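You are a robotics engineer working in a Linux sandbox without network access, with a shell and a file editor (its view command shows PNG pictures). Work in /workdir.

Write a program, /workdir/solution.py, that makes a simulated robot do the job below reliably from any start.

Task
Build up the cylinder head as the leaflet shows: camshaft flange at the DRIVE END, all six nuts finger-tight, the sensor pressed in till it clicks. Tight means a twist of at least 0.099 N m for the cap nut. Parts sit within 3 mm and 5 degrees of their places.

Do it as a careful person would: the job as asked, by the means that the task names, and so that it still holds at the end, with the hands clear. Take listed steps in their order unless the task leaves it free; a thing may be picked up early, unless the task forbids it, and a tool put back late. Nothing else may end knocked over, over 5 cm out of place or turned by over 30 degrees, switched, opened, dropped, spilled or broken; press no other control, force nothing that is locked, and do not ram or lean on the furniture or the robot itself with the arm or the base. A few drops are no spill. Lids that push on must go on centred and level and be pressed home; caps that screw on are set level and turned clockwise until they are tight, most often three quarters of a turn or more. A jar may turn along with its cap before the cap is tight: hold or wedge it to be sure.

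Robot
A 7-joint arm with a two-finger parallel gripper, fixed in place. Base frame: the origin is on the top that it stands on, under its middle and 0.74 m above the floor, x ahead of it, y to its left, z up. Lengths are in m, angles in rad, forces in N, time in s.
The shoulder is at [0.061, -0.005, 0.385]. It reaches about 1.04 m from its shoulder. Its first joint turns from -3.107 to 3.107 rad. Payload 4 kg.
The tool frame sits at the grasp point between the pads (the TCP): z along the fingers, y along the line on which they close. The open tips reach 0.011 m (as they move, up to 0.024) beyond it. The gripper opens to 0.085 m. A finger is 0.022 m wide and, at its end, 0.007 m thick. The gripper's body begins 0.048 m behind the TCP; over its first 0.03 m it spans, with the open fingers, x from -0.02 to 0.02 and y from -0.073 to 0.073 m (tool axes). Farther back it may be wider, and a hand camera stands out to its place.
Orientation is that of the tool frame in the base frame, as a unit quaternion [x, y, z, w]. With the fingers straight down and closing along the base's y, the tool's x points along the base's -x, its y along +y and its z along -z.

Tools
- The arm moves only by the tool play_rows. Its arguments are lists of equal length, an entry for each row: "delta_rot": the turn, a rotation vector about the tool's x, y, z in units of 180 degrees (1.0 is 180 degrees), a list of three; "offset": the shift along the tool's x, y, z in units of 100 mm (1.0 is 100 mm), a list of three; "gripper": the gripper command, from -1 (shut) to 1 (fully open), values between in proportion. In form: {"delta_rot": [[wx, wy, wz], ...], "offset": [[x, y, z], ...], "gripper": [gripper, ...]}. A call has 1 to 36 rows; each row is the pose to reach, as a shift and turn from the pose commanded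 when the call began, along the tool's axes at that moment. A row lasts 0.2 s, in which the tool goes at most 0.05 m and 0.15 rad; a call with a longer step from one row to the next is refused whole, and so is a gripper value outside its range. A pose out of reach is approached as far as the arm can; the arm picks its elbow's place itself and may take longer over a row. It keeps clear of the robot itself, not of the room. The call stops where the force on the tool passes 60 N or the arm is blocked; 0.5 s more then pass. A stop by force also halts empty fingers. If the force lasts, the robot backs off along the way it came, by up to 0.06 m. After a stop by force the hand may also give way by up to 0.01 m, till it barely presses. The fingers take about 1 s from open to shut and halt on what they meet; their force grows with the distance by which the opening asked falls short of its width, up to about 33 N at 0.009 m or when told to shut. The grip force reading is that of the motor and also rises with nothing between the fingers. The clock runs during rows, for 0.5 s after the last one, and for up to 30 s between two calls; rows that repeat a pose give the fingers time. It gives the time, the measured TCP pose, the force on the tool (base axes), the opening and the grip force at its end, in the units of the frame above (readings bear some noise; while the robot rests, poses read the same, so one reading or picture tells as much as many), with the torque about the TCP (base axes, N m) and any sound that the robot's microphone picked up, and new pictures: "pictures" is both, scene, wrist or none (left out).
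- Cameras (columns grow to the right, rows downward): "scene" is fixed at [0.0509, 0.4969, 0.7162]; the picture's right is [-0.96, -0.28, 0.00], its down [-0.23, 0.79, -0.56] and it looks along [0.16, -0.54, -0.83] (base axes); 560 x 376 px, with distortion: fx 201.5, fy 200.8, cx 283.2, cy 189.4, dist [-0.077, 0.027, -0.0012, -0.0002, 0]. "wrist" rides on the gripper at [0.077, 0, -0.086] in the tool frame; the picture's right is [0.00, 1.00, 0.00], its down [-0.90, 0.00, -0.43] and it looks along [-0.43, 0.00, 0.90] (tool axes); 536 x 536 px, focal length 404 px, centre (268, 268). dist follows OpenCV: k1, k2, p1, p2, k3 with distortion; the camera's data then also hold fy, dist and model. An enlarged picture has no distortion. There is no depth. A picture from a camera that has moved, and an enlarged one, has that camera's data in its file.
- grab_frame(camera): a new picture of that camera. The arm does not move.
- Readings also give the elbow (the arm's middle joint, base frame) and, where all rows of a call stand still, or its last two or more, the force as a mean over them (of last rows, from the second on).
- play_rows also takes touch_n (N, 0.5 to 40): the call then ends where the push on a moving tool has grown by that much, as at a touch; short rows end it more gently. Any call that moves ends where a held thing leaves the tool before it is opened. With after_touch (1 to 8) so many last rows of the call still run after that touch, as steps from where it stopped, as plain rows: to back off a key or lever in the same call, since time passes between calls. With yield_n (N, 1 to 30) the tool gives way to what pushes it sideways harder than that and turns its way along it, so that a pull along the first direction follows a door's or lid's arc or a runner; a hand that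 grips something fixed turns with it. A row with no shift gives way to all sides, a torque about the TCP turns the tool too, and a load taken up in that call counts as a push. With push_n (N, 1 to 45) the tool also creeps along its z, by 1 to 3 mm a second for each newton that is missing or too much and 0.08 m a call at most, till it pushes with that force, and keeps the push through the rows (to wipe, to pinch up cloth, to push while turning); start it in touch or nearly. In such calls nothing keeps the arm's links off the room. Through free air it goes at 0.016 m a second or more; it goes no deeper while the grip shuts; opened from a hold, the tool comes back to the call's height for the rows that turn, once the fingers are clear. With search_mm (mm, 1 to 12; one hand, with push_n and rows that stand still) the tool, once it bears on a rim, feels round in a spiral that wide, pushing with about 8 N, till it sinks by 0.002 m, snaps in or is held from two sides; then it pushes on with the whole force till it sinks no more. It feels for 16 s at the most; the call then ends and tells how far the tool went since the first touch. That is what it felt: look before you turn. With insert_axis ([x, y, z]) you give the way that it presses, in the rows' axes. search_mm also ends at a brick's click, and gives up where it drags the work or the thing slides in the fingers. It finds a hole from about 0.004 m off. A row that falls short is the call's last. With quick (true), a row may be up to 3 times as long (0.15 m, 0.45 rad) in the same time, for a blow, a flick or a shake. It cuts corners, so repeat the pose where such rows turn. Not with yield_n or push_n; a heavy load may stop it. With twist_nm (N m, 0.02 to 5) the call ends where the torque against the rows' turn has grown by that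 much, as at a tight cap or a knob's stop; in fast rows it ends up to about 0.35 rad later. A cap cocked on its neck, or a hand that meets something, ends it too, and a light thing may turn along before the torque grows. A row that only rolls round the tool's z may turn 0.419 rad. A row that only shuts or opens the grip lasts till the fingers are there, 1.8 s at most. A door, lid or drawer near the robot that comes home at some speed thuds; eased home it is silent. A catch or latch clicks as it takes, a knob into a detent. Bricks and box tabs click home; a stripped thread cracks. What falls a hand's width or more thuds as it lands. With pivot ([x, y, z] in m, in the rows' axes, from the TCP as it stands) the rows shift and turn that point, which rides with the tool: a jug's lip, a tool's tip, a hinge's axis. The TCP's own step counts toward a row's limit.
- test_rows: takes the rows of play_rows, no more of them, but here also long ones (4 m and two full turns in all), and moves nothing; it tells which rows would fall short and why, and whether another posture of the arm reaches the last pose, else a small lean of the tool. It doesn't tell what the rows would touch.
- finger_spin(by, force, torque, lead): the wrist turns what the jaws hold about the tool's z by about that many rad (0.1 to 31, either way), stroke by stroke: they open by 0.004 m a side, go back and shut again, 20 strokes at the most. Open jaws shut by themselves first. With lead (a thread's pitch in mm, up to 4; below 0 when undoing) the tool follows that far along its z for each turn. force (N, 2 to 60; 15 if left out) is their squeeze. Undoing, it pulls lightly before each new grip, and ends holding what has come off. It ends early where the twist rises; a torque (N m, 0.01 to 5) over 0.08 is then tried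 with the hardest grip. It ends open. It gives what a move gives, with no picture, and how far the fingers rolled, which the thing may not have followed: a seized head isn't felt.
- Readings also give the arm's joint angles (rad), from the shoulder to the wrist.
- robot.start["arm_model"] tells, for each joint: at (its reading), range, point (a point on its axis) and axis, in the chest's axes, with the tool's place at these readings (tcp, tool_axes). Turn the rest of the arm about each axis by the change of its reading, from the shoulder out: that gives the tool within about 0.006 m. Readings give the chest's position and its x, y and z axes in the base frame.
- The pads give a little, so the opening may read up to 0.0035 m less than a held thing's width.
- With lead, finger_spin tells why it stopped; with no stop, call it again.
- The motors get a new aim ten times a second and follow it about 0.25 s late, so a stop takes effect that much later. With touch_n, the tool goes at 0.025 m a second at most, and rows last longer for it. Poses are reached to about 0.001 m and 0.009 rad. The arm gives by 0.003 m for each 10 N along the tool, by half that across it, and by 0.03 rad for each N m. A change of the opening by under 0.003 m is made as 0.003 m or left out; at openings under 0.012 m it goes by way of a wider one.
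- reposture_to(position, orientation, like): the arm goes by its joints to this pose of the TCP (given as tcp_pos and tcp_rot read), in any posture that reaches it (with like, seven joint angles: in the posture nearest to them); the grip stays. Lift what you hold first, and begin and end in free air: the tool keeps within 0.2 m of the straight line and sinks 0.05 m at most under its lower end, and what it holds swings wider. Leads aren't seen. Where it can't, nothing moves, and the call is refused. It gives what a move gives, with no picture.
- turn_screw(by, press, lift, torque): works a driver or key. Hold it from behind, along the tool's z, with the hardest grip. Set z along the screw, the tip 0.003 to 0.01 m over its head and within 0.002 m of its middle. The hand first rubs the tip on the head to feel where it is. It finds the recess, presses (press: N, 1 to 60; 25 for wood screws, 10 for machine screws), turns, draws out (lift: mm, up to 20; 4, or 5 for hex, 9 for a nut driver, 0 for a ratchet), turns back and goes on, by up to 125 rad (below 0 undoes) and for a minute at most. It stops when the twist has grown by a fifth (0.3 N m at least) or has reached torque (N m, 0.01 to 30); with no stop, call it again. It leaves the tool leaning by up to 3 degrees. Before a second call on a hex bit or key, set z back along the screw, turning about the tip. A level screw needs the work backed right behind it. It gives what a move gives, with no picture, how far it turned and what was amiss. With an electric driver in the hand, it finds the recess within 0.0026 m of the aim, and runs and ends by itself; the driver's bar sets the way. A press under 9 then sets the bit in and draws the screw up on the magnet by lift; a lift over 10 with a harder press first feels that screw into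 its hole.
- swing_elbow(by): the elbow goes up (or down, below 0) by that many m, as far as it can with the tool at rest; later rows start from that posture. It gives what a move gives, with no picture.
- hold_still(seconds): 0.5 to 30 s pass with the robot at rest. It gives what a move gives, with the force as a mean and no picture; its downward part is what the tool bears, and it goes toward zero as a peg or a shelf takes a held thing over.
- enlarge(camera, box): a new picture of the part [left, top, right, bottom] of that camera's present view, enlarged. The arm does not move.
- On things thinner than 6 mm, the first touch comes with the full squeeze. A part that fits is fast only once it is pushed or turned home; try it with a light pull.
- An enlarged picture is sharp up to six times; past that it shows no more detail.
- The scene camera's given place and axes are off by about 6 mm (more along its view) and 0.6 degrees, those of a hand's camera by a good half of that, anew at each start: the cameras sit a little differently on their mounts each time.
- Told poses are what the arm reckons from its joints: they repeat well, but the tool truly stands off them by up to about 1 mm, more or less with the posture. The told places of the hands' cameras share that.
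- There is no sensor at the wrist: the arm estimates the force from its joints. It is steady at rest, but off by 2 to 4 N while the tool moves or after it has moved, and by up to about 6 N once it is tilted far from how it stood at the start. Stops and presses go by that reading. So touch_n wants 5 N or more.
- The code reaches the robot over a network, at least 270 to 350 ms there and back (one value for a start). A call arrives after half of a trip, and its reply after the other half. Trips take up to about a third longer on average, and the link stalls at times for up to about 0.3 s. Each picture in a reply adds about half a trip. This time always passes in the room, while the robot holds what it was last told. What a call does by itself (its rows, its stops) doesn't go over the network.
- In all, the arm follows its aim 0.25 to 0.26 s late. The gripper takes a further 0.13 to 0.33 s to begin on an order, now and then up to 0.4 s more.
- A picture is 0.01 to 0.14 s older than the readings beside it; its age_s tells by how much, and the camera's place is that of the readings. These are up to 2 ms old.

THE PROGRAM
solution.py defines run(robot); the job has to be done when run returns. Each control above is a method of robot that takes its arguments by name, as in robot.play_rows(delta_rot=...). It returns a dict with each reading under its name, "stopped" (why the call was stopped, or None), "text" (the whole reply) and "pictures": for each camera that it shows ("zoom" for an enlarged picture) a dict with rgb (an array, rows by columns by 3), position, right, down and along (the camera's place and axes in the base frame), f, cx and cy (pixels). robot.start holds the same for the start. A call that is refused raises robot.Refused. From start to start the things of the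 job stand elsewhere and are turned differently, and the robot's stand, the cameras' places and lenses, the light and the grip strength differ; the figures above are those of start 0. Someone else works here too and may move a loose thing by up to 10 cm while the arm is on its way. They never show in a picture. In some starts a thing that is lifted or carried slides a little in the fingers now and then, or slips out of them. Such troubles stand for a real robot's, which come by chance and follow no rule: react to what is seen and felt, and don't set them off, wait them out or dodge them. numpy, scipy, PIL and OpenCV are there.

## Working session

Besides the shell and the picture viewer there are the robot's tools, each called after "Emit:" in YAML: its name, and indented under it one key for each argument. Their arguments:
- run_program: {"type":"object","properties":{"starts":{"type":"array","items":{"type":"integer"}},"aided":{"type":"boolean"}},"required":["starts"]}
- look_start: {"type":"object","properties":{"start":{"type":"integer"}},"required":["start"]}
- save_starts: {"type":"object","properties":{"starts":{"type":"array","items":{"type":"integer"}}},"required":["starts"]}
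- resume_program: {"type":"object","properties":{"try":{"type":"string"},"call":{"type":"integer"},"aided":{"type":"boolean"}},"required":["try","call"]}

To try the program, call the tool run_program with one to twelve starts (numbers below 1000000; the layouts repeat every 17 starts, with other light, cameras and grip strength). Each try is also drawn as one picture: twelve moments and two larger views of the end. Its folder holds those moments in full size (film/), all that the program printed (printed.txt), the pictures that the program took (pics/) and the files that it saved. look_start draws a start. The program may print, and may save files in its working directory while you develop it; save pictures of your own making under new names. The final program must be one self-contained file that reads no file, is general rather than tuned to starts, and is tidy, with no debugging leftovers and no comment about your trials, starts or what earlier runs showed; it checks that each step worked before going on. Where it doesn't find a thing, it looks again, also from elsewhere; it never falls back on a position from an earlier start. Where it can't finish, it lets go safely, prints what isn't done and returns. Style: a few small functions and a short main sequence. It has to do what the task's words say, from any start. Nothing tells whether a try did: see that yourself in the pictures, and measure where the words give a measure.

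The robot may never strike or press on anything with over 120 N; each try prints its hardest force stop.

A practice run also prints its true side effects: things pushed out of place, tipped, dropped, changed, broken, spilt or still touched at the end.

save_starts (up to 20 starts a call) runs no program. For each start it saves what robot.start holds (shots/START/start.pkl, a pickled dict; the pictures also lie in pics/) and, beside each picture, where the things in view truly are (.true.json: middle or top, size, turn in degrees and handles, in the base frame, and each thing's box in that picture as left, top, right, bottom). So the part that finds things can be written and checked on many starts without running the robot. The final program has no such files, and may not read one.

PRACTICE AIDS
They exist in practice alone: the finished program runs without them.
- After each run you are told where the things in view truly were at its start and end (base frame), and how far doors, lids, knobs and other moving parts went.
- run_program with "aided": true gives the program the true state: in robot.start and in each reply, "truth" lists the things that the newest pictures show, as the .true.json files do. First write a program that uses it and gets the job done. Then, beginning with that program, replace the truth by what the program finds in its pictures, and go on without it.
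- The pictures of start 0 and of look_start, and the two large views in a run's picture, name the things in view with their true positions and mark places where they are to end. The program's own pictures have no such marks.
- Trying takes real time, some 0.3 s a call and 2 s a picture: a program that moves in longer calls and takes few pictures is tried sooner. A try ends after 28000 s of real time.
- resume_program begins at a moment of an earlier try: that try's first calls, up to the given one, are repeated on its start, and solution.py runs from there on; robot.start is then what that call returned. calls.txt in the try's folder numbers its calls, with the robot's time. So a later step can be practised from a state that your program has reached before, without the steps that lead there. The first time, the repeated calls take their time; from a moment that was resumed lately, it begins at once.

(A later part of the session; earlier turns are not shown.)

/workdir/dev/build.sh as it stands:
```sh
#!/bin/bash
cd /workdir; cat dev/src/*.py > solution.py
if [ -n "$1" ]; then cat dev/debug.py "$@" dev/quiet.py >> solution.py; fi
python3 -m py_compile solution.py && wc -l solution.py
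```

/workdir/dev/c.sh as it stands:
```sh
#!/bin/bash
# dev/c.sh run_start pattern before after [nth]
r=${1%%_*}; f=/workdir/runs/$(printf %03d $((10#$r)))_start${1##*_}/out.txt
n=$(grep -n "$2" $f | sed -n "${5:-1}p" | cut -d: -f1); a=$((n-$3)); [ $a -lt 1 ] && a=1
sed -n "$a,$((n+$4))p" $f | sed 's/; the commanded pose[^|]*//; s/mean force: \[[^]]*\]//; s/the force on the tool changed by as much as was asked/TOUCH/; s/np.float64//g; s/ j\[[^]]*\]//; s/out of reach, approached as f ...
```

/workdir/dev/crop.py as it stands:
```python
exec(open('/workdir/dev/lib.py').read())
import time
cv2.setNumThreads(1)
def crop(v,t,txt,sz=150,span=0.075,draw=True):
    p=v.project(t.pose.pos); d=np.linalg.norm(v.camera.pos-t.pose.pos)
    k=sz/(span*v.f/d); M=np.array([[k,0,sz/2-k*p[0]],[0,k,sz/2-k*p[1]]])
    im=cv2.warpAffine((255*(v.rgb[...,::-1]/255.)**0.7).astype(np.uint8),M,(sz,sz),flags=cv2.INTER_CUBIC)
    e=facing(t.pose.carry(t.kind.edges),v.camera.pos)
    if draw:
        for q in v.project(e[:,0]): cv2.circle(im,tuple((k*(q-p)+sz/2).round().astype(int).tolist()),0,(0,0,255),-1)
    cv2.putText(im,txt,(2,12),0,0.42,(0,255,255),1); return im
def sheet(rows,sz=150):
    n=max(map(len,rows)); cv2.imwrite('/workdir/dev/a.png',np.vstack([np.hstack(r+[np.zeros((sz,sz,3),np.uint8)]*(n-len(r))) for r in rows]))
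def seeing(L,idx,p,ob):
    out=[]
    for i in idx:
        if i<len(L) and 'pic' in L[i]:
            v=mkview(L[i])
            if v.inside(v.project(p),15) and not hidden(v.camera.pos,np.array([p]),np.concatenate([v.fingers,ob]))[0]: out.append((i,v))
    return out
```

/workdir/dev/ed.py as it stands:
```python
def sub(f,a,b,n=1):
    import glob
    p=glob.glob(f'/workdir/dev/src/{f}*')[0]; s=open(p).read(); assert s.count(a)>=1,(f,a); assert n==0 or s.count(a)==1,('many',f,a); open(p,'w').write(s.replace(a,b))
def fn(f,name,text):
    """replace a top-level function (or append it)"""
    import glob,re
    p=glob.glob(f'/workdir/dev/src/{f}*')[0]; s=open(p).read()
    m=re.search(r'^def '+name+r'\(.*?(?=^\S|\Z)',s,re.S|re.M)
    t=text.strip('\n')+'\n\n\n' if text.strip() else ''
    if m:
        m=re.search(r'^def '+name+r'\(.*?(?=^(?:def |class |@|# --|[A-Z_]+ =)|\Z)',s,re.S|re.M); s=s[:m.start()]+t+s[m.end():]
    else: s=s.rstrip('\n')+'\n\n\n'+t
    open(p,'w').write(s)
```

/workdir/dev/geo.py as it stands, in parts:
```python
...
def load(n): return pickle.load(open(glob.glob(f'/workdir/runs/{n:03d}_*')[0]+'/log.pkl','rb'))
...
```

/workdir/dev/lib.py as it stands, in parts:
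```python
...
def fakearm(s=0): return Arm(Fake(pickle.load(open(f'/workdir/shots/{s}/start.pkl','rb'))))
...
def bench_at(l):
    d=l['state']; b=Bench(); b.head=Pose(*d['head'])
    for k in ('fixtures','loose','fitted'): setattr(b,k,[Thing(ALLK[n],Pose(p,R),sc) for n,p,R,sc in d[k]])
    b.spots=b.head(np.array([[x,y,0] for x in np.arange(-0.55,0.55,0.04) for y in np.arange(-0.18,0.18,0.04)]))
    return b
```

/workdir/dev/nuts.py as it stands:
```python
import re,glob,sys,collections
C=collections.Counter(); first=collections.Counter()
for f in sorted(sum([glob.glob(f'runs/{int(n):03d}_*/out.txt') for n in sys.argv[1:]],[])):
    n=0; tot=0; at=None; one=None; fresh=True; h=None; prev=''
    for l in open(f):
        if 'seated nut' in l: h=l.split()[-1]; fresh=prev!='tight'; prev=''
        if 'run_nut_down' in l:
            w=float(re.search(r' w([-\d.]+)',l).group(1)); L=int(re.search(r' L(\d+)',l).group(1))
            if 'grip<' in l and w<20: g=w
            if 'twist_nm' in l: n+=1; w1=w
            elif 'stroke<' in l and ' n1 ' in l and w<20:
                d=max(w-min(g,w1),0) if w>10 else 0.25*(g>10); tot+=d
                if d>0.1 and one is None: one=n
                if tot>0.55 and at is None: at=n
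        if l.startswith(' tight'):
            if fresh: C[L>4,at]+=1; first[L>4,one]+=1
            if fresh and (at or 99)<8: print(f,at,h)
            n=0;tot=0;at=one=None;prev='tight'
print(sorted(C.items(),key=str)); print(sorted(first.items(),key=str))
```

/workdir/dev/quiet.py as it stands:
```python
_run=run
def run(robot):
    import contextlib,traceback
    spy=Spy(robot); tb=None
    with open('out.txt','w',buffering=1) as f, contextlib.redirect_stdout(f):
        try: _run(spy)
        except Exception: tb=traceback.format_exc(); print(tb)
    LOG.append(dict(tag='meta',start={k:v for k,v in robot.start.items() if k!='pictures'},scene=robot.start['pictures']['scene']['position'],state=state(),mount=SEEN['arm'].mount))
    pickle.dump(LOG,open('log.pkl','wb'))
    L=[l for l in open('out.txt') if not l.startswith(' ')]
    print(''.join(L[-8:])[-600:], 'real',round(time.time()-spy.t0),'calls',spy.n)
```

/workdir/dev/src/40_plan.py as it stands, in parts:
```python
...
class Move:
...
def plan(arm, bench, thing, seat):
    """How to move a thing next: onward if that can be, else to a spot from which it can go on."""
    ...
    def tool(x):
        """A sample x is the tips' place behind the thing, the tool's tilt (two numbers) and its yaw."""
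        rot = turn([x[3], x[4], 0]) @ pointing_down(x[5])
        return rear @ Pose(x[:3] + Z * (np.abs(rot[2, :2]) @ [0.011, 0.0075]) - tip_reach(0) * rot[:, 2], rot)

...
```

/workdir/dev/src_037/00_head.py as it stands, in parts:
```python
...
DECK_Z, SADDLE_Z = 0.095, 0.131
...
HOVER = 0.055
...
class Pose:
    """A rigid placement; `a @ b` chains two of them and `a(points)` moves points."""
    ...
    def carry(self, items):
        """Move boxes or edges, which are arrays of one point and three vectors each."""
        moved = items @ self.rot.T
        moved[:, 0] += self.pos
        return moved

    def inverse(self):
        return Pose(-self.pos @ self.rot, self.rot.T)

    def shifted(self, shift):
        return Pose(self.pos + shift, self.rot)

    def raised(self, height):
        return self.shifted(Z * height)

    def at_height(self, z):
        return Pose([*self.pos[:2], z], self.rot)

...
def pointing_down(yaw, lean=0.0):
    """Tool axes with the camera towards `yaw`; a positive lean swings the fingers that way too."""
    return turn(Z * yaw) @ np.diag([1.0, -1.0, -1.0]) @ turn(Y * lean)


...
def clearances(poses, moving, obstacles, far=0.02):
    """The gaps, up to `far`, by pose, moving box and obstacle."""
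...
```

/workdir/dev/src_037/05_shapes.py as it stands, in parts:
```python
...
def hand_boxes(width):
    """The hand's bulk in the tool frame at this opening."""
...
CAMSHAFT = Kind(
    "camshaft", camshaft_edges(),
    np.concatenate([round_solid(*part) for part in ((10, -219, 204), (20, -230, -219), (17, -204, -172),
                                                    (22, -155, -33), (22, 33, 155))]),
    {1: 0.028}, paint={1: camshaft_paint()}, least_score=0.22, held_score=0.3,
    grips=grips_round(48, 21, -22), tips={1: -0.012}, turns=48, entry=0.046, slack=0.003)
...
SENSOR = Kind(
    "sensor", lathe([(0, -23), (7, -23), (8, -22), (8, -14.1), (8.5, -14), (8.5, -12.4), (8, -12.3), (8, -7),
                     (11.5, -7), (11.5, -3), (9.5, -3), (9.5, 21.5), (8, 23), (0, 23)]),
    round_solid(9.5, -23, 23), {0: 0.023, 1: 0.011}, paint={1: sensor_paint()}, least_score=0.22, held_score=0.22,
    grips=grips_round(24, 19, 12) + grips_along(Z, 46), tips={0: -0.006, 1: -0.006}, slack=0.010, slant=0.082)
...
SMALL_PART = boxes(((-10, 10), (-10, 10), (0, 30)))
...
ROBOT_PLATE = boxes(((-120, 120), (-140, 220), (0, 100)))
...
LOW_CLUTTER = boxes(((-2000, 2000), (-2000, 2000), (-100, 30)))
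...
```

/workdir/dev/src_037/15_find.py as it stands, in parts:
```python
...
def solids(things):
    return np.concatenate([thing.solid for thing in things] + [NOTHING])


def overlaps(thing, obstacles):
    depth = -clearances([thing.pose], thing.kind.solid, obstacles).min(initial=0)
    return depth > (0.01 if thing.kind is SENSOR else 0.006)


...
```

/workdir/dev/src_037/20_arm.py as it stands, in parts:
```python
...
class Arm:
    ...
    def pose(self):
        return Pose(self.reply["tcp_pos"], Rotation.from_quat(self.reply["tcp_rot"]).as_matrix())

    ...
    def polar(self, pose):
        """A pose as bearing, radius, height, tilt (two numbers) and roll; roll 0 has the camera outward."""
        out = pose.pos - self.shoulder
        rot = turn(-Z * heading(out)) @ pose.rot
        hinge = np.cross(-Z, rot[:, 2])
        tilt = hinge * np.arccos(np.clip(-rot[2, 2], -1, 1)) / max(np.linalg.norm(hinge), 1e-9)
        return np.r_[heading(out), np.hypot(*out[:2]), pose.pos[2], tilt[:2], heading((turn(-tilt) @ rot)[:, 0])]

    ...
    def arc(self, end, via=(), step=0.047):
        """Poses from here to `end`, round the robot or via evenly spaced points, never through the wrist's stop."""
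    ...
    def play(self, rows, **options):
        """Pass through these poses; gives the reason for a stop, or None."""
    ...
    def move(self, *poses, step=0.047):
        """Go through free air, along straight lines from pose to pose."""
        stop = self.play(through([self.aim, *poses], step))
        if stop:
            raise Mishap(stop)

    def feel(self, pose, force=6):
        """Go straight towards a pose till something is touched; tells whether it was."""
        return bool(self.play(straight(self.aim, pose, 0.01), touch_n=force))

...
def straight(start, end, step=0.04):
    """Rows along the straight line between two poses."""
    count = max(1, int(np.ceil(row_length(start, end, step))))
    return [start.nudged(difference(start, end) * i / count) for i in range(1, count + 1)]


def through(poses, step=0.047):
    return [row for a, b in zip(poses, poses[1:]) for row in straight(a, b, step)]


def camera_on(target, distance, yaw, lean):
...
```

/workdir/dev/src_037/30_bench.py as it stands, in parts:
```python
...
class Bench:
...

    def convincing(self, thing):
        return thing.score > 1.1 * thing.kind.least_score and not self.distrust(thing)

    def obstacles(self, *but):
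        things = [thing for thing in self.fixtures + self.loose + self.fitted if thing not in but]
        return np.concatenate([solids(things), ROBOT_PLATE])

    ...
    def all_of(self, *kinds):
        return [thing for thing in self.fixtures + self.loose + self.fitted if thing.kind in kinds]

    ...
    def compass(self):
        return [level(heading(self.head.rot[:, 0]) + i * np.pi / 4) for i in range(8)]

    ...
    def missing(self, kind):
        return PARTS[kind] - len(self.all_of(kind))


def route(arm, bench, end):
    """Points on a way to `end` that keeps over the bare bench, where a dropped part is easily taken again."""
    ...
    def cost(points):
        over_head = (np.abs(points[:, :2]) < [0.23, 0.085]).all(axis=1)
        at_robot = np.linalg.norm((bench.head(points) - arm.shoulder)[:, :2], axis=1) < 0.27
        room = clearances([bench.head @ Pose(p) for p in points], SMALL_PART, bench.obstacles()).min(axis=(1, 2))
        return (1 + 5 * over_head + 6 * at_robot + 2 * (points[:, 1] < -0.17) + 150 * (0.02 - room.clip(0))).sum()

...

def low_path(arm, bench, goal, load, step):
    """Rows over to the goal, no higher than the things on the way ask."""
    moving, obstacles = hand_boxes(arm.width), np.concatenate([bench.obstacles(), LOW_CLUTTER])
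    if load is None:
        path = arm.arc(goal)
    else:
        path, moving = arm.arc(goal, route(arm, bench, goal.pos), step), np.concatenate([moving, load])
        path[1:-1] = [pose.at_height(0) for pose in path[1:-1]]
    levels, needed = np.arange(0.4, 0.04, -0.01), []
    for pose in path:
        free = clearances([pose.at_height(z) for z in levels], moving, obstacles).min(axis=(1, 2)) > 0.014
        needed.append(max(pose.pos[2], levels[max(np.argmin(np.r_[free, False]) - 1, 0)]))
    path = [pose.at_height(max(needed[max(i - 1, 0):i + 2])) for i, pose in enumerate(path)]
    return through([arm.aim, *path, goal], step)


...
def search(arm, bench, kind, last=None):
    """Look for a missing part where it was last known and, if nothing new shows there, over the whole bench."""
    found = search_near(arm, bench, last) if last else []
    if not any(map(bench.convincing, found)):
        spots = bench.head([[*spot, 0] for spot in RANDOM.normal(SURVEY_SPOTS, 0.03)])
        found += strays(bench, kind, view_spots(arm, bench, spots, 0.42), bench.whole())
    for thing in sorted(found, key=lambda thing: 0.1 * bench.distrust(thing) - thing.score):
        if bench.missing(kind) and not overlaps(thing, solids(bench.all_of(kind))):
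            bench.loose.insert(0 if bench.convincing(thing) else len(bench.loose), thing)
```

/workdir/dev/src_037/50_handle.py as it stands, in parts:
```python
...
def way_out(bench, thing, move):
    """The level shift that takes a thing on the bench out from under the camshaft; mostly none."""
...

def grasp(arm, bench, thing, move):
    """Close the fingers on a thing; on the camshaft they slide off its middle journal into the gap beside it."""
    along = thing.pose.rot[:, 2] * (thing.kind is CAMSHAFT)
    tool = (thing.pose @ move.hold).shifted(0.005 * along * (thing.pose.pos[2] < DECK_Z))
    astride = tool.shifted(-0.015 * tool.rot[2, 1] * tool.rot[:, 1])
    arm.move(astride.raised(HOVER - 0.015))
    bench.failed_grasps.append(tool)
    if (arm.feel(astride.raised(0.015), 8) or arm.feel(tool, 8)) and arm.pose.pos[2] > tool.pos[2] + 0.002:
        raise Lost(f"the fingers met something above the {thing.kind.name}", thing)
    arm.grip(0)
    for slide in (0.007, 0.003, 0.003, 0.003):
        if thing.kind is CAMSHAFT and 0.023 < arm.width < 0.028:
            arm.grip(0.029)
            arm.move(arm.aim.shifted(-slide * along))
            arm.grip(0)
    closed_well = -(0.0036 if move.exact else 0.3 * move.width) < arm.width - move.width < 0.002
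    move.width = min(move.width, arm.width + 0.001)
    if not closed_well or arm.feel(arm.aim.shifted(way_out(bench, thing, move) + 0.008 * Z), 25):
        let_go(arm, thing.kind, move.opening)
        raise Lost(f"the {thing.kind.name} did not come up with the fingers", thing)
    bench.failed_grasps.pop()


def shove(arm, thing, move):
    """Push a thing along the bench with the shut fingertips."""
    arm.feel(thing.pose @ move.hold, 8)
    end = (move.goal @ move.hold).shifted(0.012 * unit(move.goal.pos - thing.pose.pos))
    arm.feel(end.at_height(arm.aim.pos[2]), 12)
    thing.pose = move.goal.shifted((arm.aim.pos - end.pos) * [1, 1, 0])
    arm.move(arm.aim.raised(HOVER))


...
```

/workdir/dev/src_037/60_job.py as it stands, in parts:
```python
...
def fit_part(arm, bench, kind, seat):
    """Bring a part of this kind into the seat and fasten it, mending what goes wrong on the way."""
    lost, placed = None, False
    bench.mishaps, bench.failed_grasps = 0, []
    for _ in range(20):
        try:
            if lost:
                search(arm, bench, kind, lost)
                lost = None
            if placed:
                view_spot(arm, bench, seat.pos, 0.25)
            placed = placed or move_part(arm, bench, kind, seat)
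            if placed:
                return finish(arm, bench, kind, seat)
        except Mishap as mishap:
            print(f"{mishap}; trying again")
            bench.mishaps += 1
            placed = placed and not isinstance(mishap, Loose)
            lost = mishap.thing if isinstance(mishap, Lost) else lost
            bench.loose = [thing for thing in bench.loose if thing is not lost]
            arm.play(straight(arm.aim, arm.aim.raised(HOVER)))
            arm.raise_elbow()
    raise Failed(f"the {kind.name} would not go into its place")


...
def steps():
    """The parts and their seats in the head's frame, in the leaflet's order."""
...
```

View /workdir/dev/a.png

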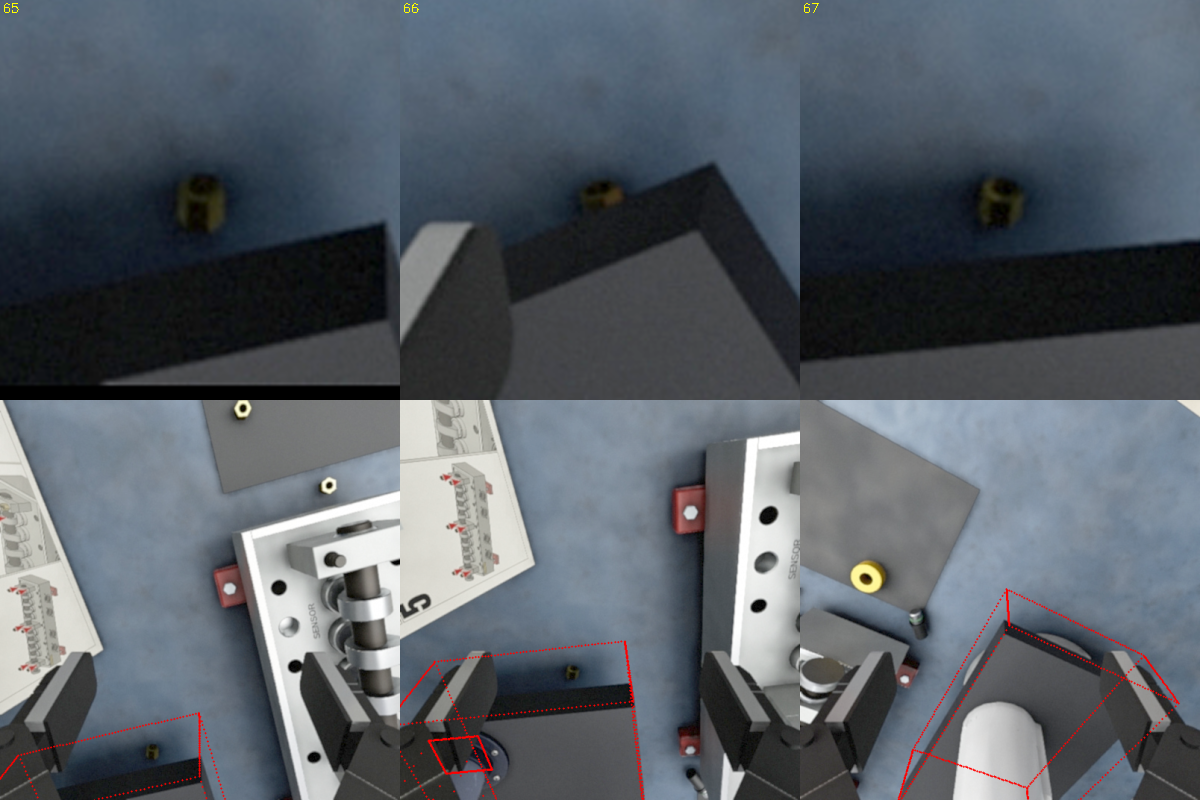

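```bash
cd /workdir; export OMP_NUM_THREADS=1 OPENBLAS_NUM_THREADS=1; python3 - <<'E'
exec(open('dev/ed.py').read())
fn('50','way_out','')
sub('30','def low_path(','''def way_out(bench, tool, moving, *but):
    """The tool's pose shifted level till what moves with it is out from under the camshaft; mostly as it is."""
    roof = solids([other for other in bench.all_of(CAMSHAFT) if other not in but and tool.pos[2] < SADDLE_Z + 0.01])

    def headroom(shift):
        column = [tool.shifted(shift + Z * height) for height in np.arange(10) * 0.015]
        return clearances(column, moving, roof).min(initial=0.003)

    def merit(shift):
        room = clearances([tool.shifted(shift)], moving, bench.obstacles(*but)).min(initial=0.003)
        return 10 * (headroom(shift) + room) - np.linalg.norm(shift)

    if headroom(0) == 0.003:
        return tool
    return tool.shifted(max((way * 0.006 * i for way in bench.compass() for i in range(7)), key=merit))


def low_path(''')
sub('30','''    if load is None:
        path = arm.arc(goal)
    else:
        path, moving = arm.arc(goal, route(arm, bench, goal.pos), step), np.concatenate([moving, load])
        path[1:-1] = [pose.at_height(0) for pose in path[1:-1]]
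''','''    if load is None:
        path = arm.arc(goal)
    else:
        path, moving = arm.arc(goal, route(arm, bench, goal.pos), step), np.concatenate([moving, load])
        path[1:-1] = [pose.at_height(0) for pose in path[1:-1]]
    path[0], path[-1] = first, last = way_out(bench, arm.aim, moving), way_out(bench, goal, moving)
''')
sub('30','return through([arm.aim, *path, goal], step)','return through([arm.aim, first, *path, last, goal], step)')
fn('20','through','''
def through(poses, step=0.047):
    return [row for a, b in zip(poses, poses[1:]) if a is not b for row in straight(a, b, step)]
''')
sub('50','''    closed_well = -(0.0036 if move.exact else 0.3 * move.width) < arm.width - move.width < 0.002
    move.width = min(move.width, arm.width + 0.001)
    if not closed_well or arm.feel(arm.aim.shifted(way_out(bench, thing, move) + 0.008 * Z), 25):
''','''    gripped = closed_well(thing.kind, move, arm.width)
    move.width = min(move.width, arm.width + 0.001)
    moving = np.concatenate([hand_boxes(move.width), move.hold.inverse().carry(thing.kind.solid)])
    if not gripped or arm.feel(way_out(bench, arm.aim.raised(0.008), moving, thing), 25):
''')
sub('50','def grasp(','''def closed_well(kind, move, width):
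    """Whether the fingers have halted at a width that suits the move; for a mere shift, a skew grip will do."""
    least = move.width - 0.0036 if move.exact else 0.015 if kind is SENSOR else 0.7 * move.width
    return least < width < move.width + (0.002 if move.final else 0.0045)


def grasp(''')
sub('50','arm.feel(end.at_height(arm.aim.pos[2]), 12)','arm.feel(end.at_height(arm.aim.pos[2]), 18)')
sub('30','''        at_robot = np.linalg.norm((bench.head(points) - arm.shoulder)[:, :2], axis=1) < 0.27
        room = clearances([bench.head @ Pose(p) for p in points], SMALL_PART, bench.obstacles()).min(axis=(1, 2))
''','''        places = [bench.head @ Pose(point) for point in points]
        at_robot = np.linalg.norm((bench.head(points) - arm.shoulder)[:, :2], axis=1) < 0.27
        at_robot |= clearances(places, SMALL_PART, ROBOT_PLATE, 0.12).min(axis=(1, 2)) < 0.12
        room = clearances(places, SMALL_PART, bench.obstacles()).min(axis=(1, 2))
''')
sub('30','''        if bench.missing(kind) and not overlaps(thing, solids(bench.all_of(kind))):
''','''        if bench.missing(kind) and not bench.knows(thing):
''')
sub('30','''    def convincing(''','''    def knows(self, thing):
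        """Whether this is a part that is accounted for, perhaps seen at a wrong height."""
        others = self.all_of(thing.kind)
        return overlaps(thing, solids(others)) or any(
            np.linalg.norm((other.pose.pos - thing.pose.pos) * [1, 1, 0.4]) < 0.012 for other in others)

    def convincing(''')
sub('60','arm.play(straight(arm.aim, arm.aim.raised(HOVER)))\n            arm.raise','arm.feel(arm.aim.raised(HOVER), 25)\n            arm.raise')
E
grep -n "through(\|\.move(" dev/src/*.py | cut -c1-140; cat > dev/t.py <<'E'
exec(open('dev/crop.py').read())
L=load(37,86); arm=fakearm(1)
for i in [i for i,l in enumerate(L) if l.get('call',0) in (842,850,924,934,744)]:
    b=bench_at(L[i]); th=b.loose[0]; arm.aim=Pose(L[i]['p'],L[i]['R']); arm.reply=dict(arm.reply,width=0.085); arm.reply['joint angles']=list(arm.reply['joint angles'][:6])+[arm.polar(arm.aim)[5]]
    for k in range(2):
        t0=time.time(); m=plan(arm,b,th,b.head@list(steps())[-1][1]); goal=(th.pose@m.hold).raised(HOVER); rows=low_path(arm,b,goal,None,0.047)
        dense=through([arm.aim]+rows,0.004)
        print(i,np.round(b.head.inverse()(th.pose.pos)*1000),round(m.cost),m.width,len(rows),'shift',np.round((way_out(b,goal,hand_boxes(0.085)).pos-goal.pos)*1000),np.round((way_out(b,goal,hand_boxes(m.opening)).pos-goal.pos)*1000),'gap',[round(1000*clearances(dense,hand_boxes(w),b.obstacles()).min(),1) for w in (m.opening,0.085)],round(time.time()-t0))
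E
python3 dev/t.py
```

```text
dev/src/20_arm.py:102:        stop = self.play(through([self.aim, *poses], step))
dev/src/20_arm.py:167:def through(poses, step=0.047):
dev/src/30_bench.py:119:    return through([arm.aim, first, *path, last, goal], step)
dev/src/30_bench.py:164:        arm.move(*arm.arc(arm.from_polar([bearing, radius, height, 0, 0, side * roll])))
dev/src/50_handle.py:75:    arm.move(astride.raised(HOVER - 0.015))
dev/src/50_handle.py:83:            arm.move(arm.aim.shifted(-slide * along))
dev/src/50_handle.py:100:    arm.move(arm.aim.raised(HOVER))
dev/src/50_handle.py:132:    arm.move(arm.aim.raised(HOVER))
dev/src/50_handle.py:154:        arm.move(tool.raised(kind.entry + 0.008))
dev/src/50_handle.py:160:        arm.move(arm.aim.at_height(tool.pos[2] + kind.entry + 0.02))
dev/src/55_finish.py:63:        arm.move(start)
dev/src/55_finish.py:68:    arm.move(arm.aim.raised(HOVER))
dev/src/55_finish.py:94:    arm.move(tool.raised(HOVER))
97 [-225.   37.   12.] 16 0 9 shift [-0. -6.  0.] [0. 0. 0.] gap [np.float64(5.3), np.float64(2.0)] 28
97 [-225.   37.   12.] 22 0 10 shift [-13. -13.   0.] [0. 0. 0.] gap [np.float64(2.6), np.float64(0.6)] 28
125 [-223.  -75.   11.] 41 0.032 5 shift [0. 0. 0.] [0. 0. 0.] gap [np.float64(5.8), np.float64(18.5)] 2
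125 [-223.  -75.   11.] 41 0.032 5 shift [0. 0. 0.] [0. 0. 0.] gap [np.float64(5.8), np.float64(18.5)] 2
128 [-222.  -45.   11.] 39 0 8 shift [0. 0. 0.] [ -0. -12.   0.] gap [np.float64(-9.6), np.float64(11.3)] 31
128 [-222.  -45.   11.] 38 0 8 shift [0. 0. 0.] [ -0. -12.   0.] gap [np.float64(-9.6), np.float64(13.7)] 32
150 [-224.  -58.   11.] 43 0.038 6 shift [0. 0. 0.] [0. 0. 0.] gap [np.float64(3.5), np.float64(10.2)] 2
150 [-224.  -58.   11.] 43 0.038 6 shift [0. 0. 0.] [0. 0. 0.] gap [np.float64(3.5), np.float64(10.2)] 2
154 [-225.  -46.   10.] 64 0.046 7 shift [0. 0. 0.] [-0. -6.  0.] gap [np.float64(-1.6), np.float64(3.4)] 2
154 [-225.  -46.   10.] 64 0.046 7 shift [0. 0. 0.] [-0. -6.  0.] gap [np.float64(-1.6), np.float64(3.4)] 2
```

```bash
cd /workdir; export OMP_NUM_THREADS=1 OPENBLAS_NUM_THREADS=1; python3 - <<'E'
exec(open('dev/ed.py').read())
fn('30','low_path','''
def low_path(arm, bench, goal, load, step):
    """Rows over to the goal, no higher than the things on the way ask."""
    if load is None:
        path, before, after = arm.arc(goal), hand_boxes(arm.width), hand_boxes(arm.opening)
    else:
        path = arm.arc(goal, route(arm, bench, goal.pos), step)
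        path[1:-1] = [pose.at_height(0) for pose in path[1:-1]]
        before = after = np.concatenate([hand_boxes(arm.width), load])
    path[0], path[-1] = first, last = way_out(bench, arm.aim, before), way_out(bench, goal, after)
    moving, obstacles = np.unique(np.vstack([before, after]), axis=0), np.vstack([bench.obstacles(), LOW_CLUTTER])
    levels, needed = np.arange(0.4, 0.04, -0.01), []
    for pose in path:
        free = clearances([pose.at_height(z) for z in levels], moving, obstacles).min(axis=(1, 2)) > 0.014
        needed.append(max(pose.pos[2], levels[max(np.argmin(np.r_[free, False]) - 1, 0)]))
    path = [pose.at_height(max(needed[max(i - 1, 0):i + 2])) for i, pose in enumerate(path)]
    return through([arm.aim, first, *path, last, goal], step)
''')
E
sed -i 's/in (842,850,924,934,744)/in (850,934)/' dev/t.py; cat >> dev/t.py <<'E'
# way_out in ordinary grasps; routes
for s in (86,90,79):
    L=load(37,s); out=[]
    for i,l in enumerate(L[:-1]):
        if 'approach' in l['tag']:
            b=bench_at(l); tool=Pose(l['p'],l['R']).raised(-HOVER+0.008); th=min(b.loose,key=lambda t:np.linalg.norm(t.pose.pos-tool.pos))
            mv=np.concatenate([hand_boxes(l['width']-0.016),tool.raised(-0.008).inverse().carry(th.solid)])
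            d=way_out(b,tool,mv,th).pos-tool.pos; e=way_out(b,tool.raised(0.047),hand_boxes(l['width'])).pos-tool.raised(0.047).pos
            if d.any() or e.any(): out.append((i,th.kind.name,np.round(d*1000),np.round(e*1000)))
    print(s,out)
L=load(37,103); b=bench_at(L[65]); arm=fakearm(1)
for st in ((0.28,0.016),(0.4,0.1),(-0.3,0.05)):
  arm.aim=Pose(b.head([*st,0.04]),pointing_down(0))
  print([np.round(b.head.inverse()(route(arm,b,b.head(seat.pos)))[:,1][[-7]]*1000)[0] if len(route(arm,b,b.head(seat.pos)))>7 else 0 for k,seat in list(steps())[9:]])
E
python3 dev/t.py | sed 's/np.float64//g'
```

```text
128 [-222.  -45.   11.] 41 0 8 shift [0. 0. 0.] [ -0. -12.   0.] gap [(-8.8), (12.3)] 33
128 [-222.  -45.   11.] 38 0 8 shift [0. 0. 0.] [ -0. -12.   0.] gap [(-9.5), (13.5)] 34
154 [-225.  -46.   10.] 64 0.046 7 shift [0. 0. 0.] [-0. -6.  0.] gap [(-1.6), (3.4)] 2
154 [-225.  -46.   10.] 64 0.046 7 shift [0. 0. 0.] [-0. -6.  0.] gap [(-1.6), (3.4)] 2
86 [(116, 'sensor', array([ -0., -24.,   0.]), array([0., 0., 0.])), (135, 'sensor', array([ 13., -13.,   0.]), array([ -0., -12.,   0.])), (154, 'sensor', array([ 13., -13.,   0.]), array([-0., -6.,  0.]))]
90 []
79 []
[(-115.0), (-131.0), 0, (-115.0), (-111.0), (-150.0), (-111.0), 0, 0, 0]
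[(-115.0), (-131.0), (58.0), (-115.0), (-111.0), (-150.0), (-111.0), (42.0), (69.0), (73.0)]
[(-131.0), 0, (-131.0), (-150.0), (-111.0), 0, 0, (-150.0), (-111.0), (-91.0)]
```

```bash
cd /workdir; export OMP_NUM_THREADS=1 OPENBLAS_NUM_THREADS=1; cat > dev/t.py <<'E'
exec(open('dev/crop.py').read())
L=load(37,86); arm=fakearm(1)
for i in (128,154):
    b=bench_at(L[i]); th=b.loose[0]; arm.aim=Pose(L[i]['p'],L[i]['R']); arm.reply=dict(arm.reply,width=0.085); arm.reply['joint angles']=list(arm.reply['joint angles'][:6])+[arm.polar(arm.aim)[5]]
    m=plan(arm,b,th,b.head@list(steps())[-1][1]); arm.opening=m.opening; goal=(th.pose@m.hold).raised(HOVER); rows=low_path(arm,b,goal,None,0.047)
    dense=through([arm.aim]+rows+[th.pose@m.hold],0.004); G=clearances(dense,hand_boxes(m.opening),b.obstacles()); k=np.unravel_index(G.argmin(),G.shape)
    print(G.min(),k,len(dense),np.round(b.head.inverse()(dense[k[0]].pos)*1000),[np.round(b.head.inverse()(r.pos)*1000).astype(int).tolist() for r in rows[-4:]])
E
python3 dev/t.py | sed 's/np.float64//g; s/np.int64//g'
```

```text
0.003163665452860547 ((31), (2), (60)) 69 [-259.   -9.  155.] [[-259, -9, 148], [-259, -9, 116], [-259, -9, 84], [-247, -9, 84]]
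-0.0016459246024863143 ((19), (0), (60)) 78 [-235.  -49.  153.] [[-242, -49, 154], [-242, -49, 117], [-242, -49, 81], [-236, -49, 81]]
```

```bash
cd /workdir; cat > dev/skip2.py <<'E'
_steps=steps
def steps():
    S=list(_steps())
    return [S[i] for i in (0,1,8,10,18)]
E
dev/build.sh dev/skip2.py; python3 dev/nuts.py 37; W=130 dev/c.sh 37_81 'not home' 9 12 | sed 's/ e[-0-9]* j\[[^]]*\]//; s/mean force.*//'
```

```text
1993 solution.py
[((False, None), 54), ((True, None), 5)]
[((False, None), 54), ((True, None), 5)]
  [52] travel<carry  n12 t137 H[-112.3,0.4,156.0] L0 F[1,0,0] w30.8 e4 
  [53] pic 18 insert
 held [1,-1,28]
  [54] move<insert  n1 t139 H[-110.4,-0.1,144.0] L1 F[-1,0,1] w30.8 e4 
  [55] feel<insert touch_n=6 n3 t141 H[-110.2,0.1,132.4] L1 F[0,0,1] w30.8 e4 stopped in row 3: TOUCH
  [56] push<insert push_n=10 search_mm=4 n2 t146 H[-114.0,0.1,124.9] L3 F[0,-1,1] w30.8 e4  | the tool went since the first touch:
  [57] grip<let_go  n1 t148 H[-114.1,0.2,124.9] L3 F[0,0,0] w41.6 e4 
  [58] move<let_go  n2 t149 H[-113.7,0.5,180.4] L3 F[0,0,-2] w41.6 e4 
  [59] pic 19 inspect
the tappet is not home; trying again
  [60] fit_part<run  n2 t151 H[-114.0,-0.2,236.0] L3 F[-1,1,-1] w41.6 e4 
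 plan tappet q0 [-113,0,95] ax[0,0,100] s0.42 c3 w31 True True
  [61] travel<approach  n27 t158 H[-113.1,0.6,177.7] L0 F[0,0,1] w47.6 e20 
  [62] raise_elbow<travel swing_elbow [0.0,0.4,0.4,2.2,-0.3,0.5,-2.0] t161 H[-112.9,0.4,177.7] L0 F[1,-1,0] w47.6 e5 OOR: row 1
  [63] pic 20 approach
 locate tappet q0 [-115,0,100] ax[0,0,100] s0.53 d[-1,-1,4,0,0,2]
 locate tappet q2 [-112,-1,94] ax[0,0,-100] s0.51 d[2,0,-2,0,0,-2]
 find tappet: 
  [64] move<grasp  n1 t163 H[-116.0,0.4,167.8] L0 F[1,0,1] w47.6 e5 
  [65] feel<grasp touch_n=8 n3 t164 H[-114.9,-0.4,142.4] L0 F[1,0,0] w47.6 e4 
  [66] feel<grasp touch_n=8 n2 t166 H[-114.7,0.1,127.2] L0 F[0,1,1] w47.6 e4 
  [67] grip<grasp  n1 t168 H[-115.2,0.3,127.6] L0 F[0,1,0] w30.8 e4 
```

Emit:
run_program:
  starts: [86,69,103,18]

```text
start 86: the program ran to its end; ended at 363 s after 156 calls; force stops 0; side effects: none; picture: runs/038_start86/film.png
truly, at the start (base frame, m): bucket tappet middle [0.36, -0.147, 0.016], turned -60.0 degrees; bucket tappet middle [0.498, -0.02, 0.013], turned 10.0 degrees; bucket tappet middle [0.499, -0.193, 0.013], turned 151.0 degrees; bucket tappet middle [0.426, -0.122, 0.016], turned 80.0 degrees; bucket tappet middle [0.383, -0.271, 0.013], turned -2.0 degrees; bucket tappet middle [0.285, -0.314, 0.013], turned -40.0 degrees; bucket tappet middle [0.172, 0.243, 0.013], turned -22.0 degrees; bucket tappet middle [0.145, -0.138, 0.013], turned -25.0 degrees; camshaft middle [0.393, 0.177, 0.034], turned 86.0 degrees; bearing cap middle [0.306, 0.686, 0.013], turned 124.0 degrees; bearing cap middle [0.099, 0.549, 0.011], turned 0.0 degrees; bearing cap middle [0.359, 0.536, 0.014], turned 172.0 degrees; cap nut middle [0.315, 0.445, 0.006], turned -127.0 degrees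; cap nut middle [0.259, 0.493, 0.009], turned 175.0 degrees; cap nut middle [0.245, 0.535, 0.009], turned -104.0 degrees; cap nut middle [0.313, 0.532, 0.009], turned -76.0 degrees
truly, at the end (base frame, m): bucket tappet middle [0.172, 0.243, 0.013], turned -22.0 degrees; bucket tappet middle [0.145, -0.138, 0.013], turned -25.0 degrees; camshaft middle [0.275, 0.197, 0.131], turned 90.0 degrees; bearing cap middle [0.306, 0.686, 0.013], turned 124.0 degrees; bearing cap middle [0.359, 0.536, 0.014], turned 172.0 degrees; cap nut middle [0.315, 0.445, 0.006], turned -127.0 degrees; cap nut middle [0.251, 0.622, 0.009], turned 171.0 degrees; camshaft sensor middle [0.229, 0.34, 0.102], turned 147.0 degrees; camshaft rest middle [0.393, 0.187, 0.019], turned 86.0 degrees; cylinder head leaflet middle [-0.072, 0.539, 0.133], turned 92.0 degrees
The cylinder head is built up.
 real 403 calls 156

start 69: the program ran to its end; ended at 401 s after 190 calls; force stops 0; side effects: none; picture: runs/038_start69/film.png
truly, at the start (base frame, m): bucket tappet middle [0.36, -0.146, 0.016], turned -60.0 degrees; bucket tappet middle [0.498, -0.02, 0.013], turned 10.0 degrees; bucket tappet middle [0.499, -0.193, 0.013], turned 151.0 degrees; bucket tappet middle [0.427, -0.122, 0.016], turned 80.0 degrees; bucket tappet middle [0.383, -0.271, 0.013], turned -2.0 degrees; bucket tappet middle [0.285, -0.314, 0.013], turned -40.0 degrees; bucket tappet middle [0.172, 0.243, 0.013], turned -22.0 degrees; bucket tappet middle [0.145, -0.138, 0.013], turned -25.0 degrees; camshaft middle [0.393, 0.177, 0.034], turned 86.0 degrees; bearing cap middle [0.306, 0.686, 0.013], turned 124.0 degrees; bearing cap middle [0.098, 0.549, 0.011], turned 0.0 degrees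; bearing cap middle [0.359, 0.536, 0.014], turned 172.0 degrees; camshaft rest middle [0.393, 0.187, 0.019], turned 86.0 degrees
truly, at the end (base frame, m): bucket tappet middle [0.498, -0.02, 0.013], turned 10.0 degrees; bucket tappet middle [0.499, -0.193, 0.013], turned 151.0 degrees; bucket tappet middle [0.383, -0.271, 0.013], turned -2.0 degrees; bucket tappet middle [0.172, 0.243, 0.013], turned -22.0 degrees; bucket tappet middle [0.145, -0.138, 0.013], turned -25.0 degrees; camshaft middle [0.275, 0.197, 0.131], turned 90.0 degrees; bearing cap middle [0.306, 0.686, 0.013], turned 124.0 degrees; bearing cap middle [0.098, 0.549, 0.011], turned 0.0 degrees; cap nut middle [0.315, 0.445, 0.006], turned -127.0 degrees; camshaft sensor middle [0.229, 0.34, 0.102], turned 36.0 degrees; camshaft rest middle [0.392, 0.182, 0.019], turned 86.0 degrees; cylinder head leaflet middle [-0.072, 0.539, 0.133], turned 92.0 degrees
the camshaft did not come up with the fingers; trying again
The cylinder head is built up.
 real 435 calls 190

start 103: the program ran to its end; ended at 478 s after 159 calls; force stops 2, the hardest at 678 N; side effects: cam shaft on the floor; picture: runs/038_start103/film.png
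truly, at the start (base frame, m): bucket tappet middle [0.36, -0.146, 0.016], turned -60.0 degrees; bucket tappet middle [0.498, -0.02, 0.013], turned 10.0 degrees; bucket tappet middle [0.499, -0.193, 0.013], turned 151.0 degrees; bucket tappet middle [0.427, -0.122, 0.016], turned 80.0 degrees; bucket tappet middle [0.383, -0.271, 0.013], turned -2.0 degrees; bucket tappet middle [0.285, -0.314, 0.013], turned -40.0 degrees; bucket tappet middle [0.172, 0.243, 0.013], turned -22.0 degrees; bucket tappet middle [0.145, -0.138, 0.013], turned -25.0 degrees; camshaft middle [0.393, 0.177, 0.034], turned 86.0 degrees; bearing cap middle [0.306, 0.686, 0.013], turned 124.0 degrees; bearing cap middle [0.098, 0.549, 0.011], turned 0.0 degrees; bearing cap middle [0.359, 0.536, 0.014], turned 172.0 degrees; camshaft sensor middle [0.208, -0.041, 0.014], turned 121.0 degrees; camshaft rest middle [0.393, 0.187, 0.019], turned 86.0 degrees
truly, at the end (base frame, m): bucket tappet middle [0.275, 0.062, 0.092], turned 14.0 degrees; bucket tappet middle [0.498, -0.02, 0.013], turned 10.0 degrees; bucket tappet middle [0.499, -0.193, 0.013], turned 151.0 degrees; bucket tappet middle [0.275, 0.098, 0.092], turned -176.0 degrees; bucket tappet middle [0.383, -0.271, 0.013], turned -2.0 degrees; bucket tappet middle [0.282, -0.314, 0.013], turned -41.0 degrees; bucket tappet middle [0.172, 0.243, 0.013], turned -22.0 degrees; bucket tappet middle [0.145, -0.138, 0.013], turned -25.0 degrees; bearing cap middle [0.306, 0.686, 0.013], turned 124.0 degrees; bearing cap middle [0.098, 0.549, 0.011], turned 0.0 degrees; bearing cap middle [0.359, 0.536, 0.014], turned 172.0 degrees; cap nut middle [0.259, 0.493, 0.009], turned 175.0 degrees; cap nut middle [0.245, 0.535, 0.009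], turned -104.0 degrees; camshaft sensor middle [0.208, -0.041, 0.014], turned 121.0 degrees; cylinder head leaflet middle [-0.072, 0.539, 0.133], turned 92.0 degrees; camshaft rest middle [0.393, 0.187, 0.019], turned 86.0 degrees
stopped in row 1: the force on the tool passed its limit at 60 N (the readings are from after the stop); the commanded pose is now the measured one; putting it down
the camshaft is not where it was; trying again
Stopped: no camshaft is to be seen. Not fitted: {'camshaft': 1, 'bearing cap': 1, 'sensor': 1}
 real 603 calls 159

start 18: the program ran to its end; ended at 337 s after 158 calls; force stops 0; side effects: none; picture: runs/038_start18/film.png
truly, at the start (base frame, m): bucket tappet middle [0.36, -0.146, 0.016], turned -60.0 degrees; bucket tappet middle [0.498, -0.02, 0.013], turned 10.0 degrees; bucket tappet middle [0.499, -0.193, 0.013], turned 151.0 degrees; bucket tappet middle [0.427, -0.122, 0.016], turned 80.0 degrees; bucket tappet middle [0.383, -0.271, 0.013], turned -2.0 degrees; bucket tappet middle [0.285, -0.314, 0.013], turned -40.0 degrees; bucket tappet middle [0.172, 0.243, 0.013], turned -22.0 degrees; bucket tappet middle [0.145, -0.138, 0.013], turned -25.0 degrees; camshaft middle [0.393, 0.177, 0.034], turned 86.0 degrees; bearing cap middle [0.306, 0.686, 0.013], turned 124.0 degrees; bearing cap middle [0.098, 0.549, 0.011], turned 0.0 degrees; bearing cap middle [0.359, 0.536, 0.014], turned 172.0 degrees; cap nut middle [0.259, 0.493, 0.009], turned 175.0 degrees; cap nut middle [0.245, 0.535, 0.009], turned -104.0 degrees; cap nut middle [0.251, 0.622, 0.009], turned 171.0 degrees; cap nut middle [0.304, 0.59, 0.009], turned 102.0 degrees
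truly, at the end (base frame, m): bucket tappet middle [0.275, 0.062, 0.092], turned 61.0 degrees; bucket tappet middle [0.499, -0.193, 0.013], turned 151.0 degrees; bucket tappet middle [0.427, -0.122, 0.016], turned 80.0 degrees; bucket tappet middle [0.383, -0.271, 0.013], turned -2.0 degrees; bucket tappet middle [0.275, 0.098, 0.092], turned 49.0 degrees; bucket tappet middle [0.172, 0.243, 0.013], turned -22.0 degrees; bucket tappet middle [0.145, -0.138, 0.013], turned -25.0 degrees; camshaft middle [0.275, 0.197, 0.131], turned 90.0 degrees; bearing cap middle [0.275, 0.022, 0.142], turned -90.0 degrees; bearing cap middle [0.098, 0.549, 0.011], turned 0.0 degrees; bearing cap middle [0.359, 0.536, 0.014], turned 172.0 degrees; cap nut middle [0.315, 0.445, 0.006], turned -127.0 degrees; cap nut middle [0.259, 0.493, 0.009], turned 175.0 degrees; cap nut middle [0.245, 0.535, 0.009], turned -104.0 degrees; cap nut middle [0.251, 0.622, 0.009], turned 171.0 degrees; cap nut middle [0.304, 0.59, 0.009], turned 102.0 degrees
The cylinder head is built up.
 real 379 calls 158
```

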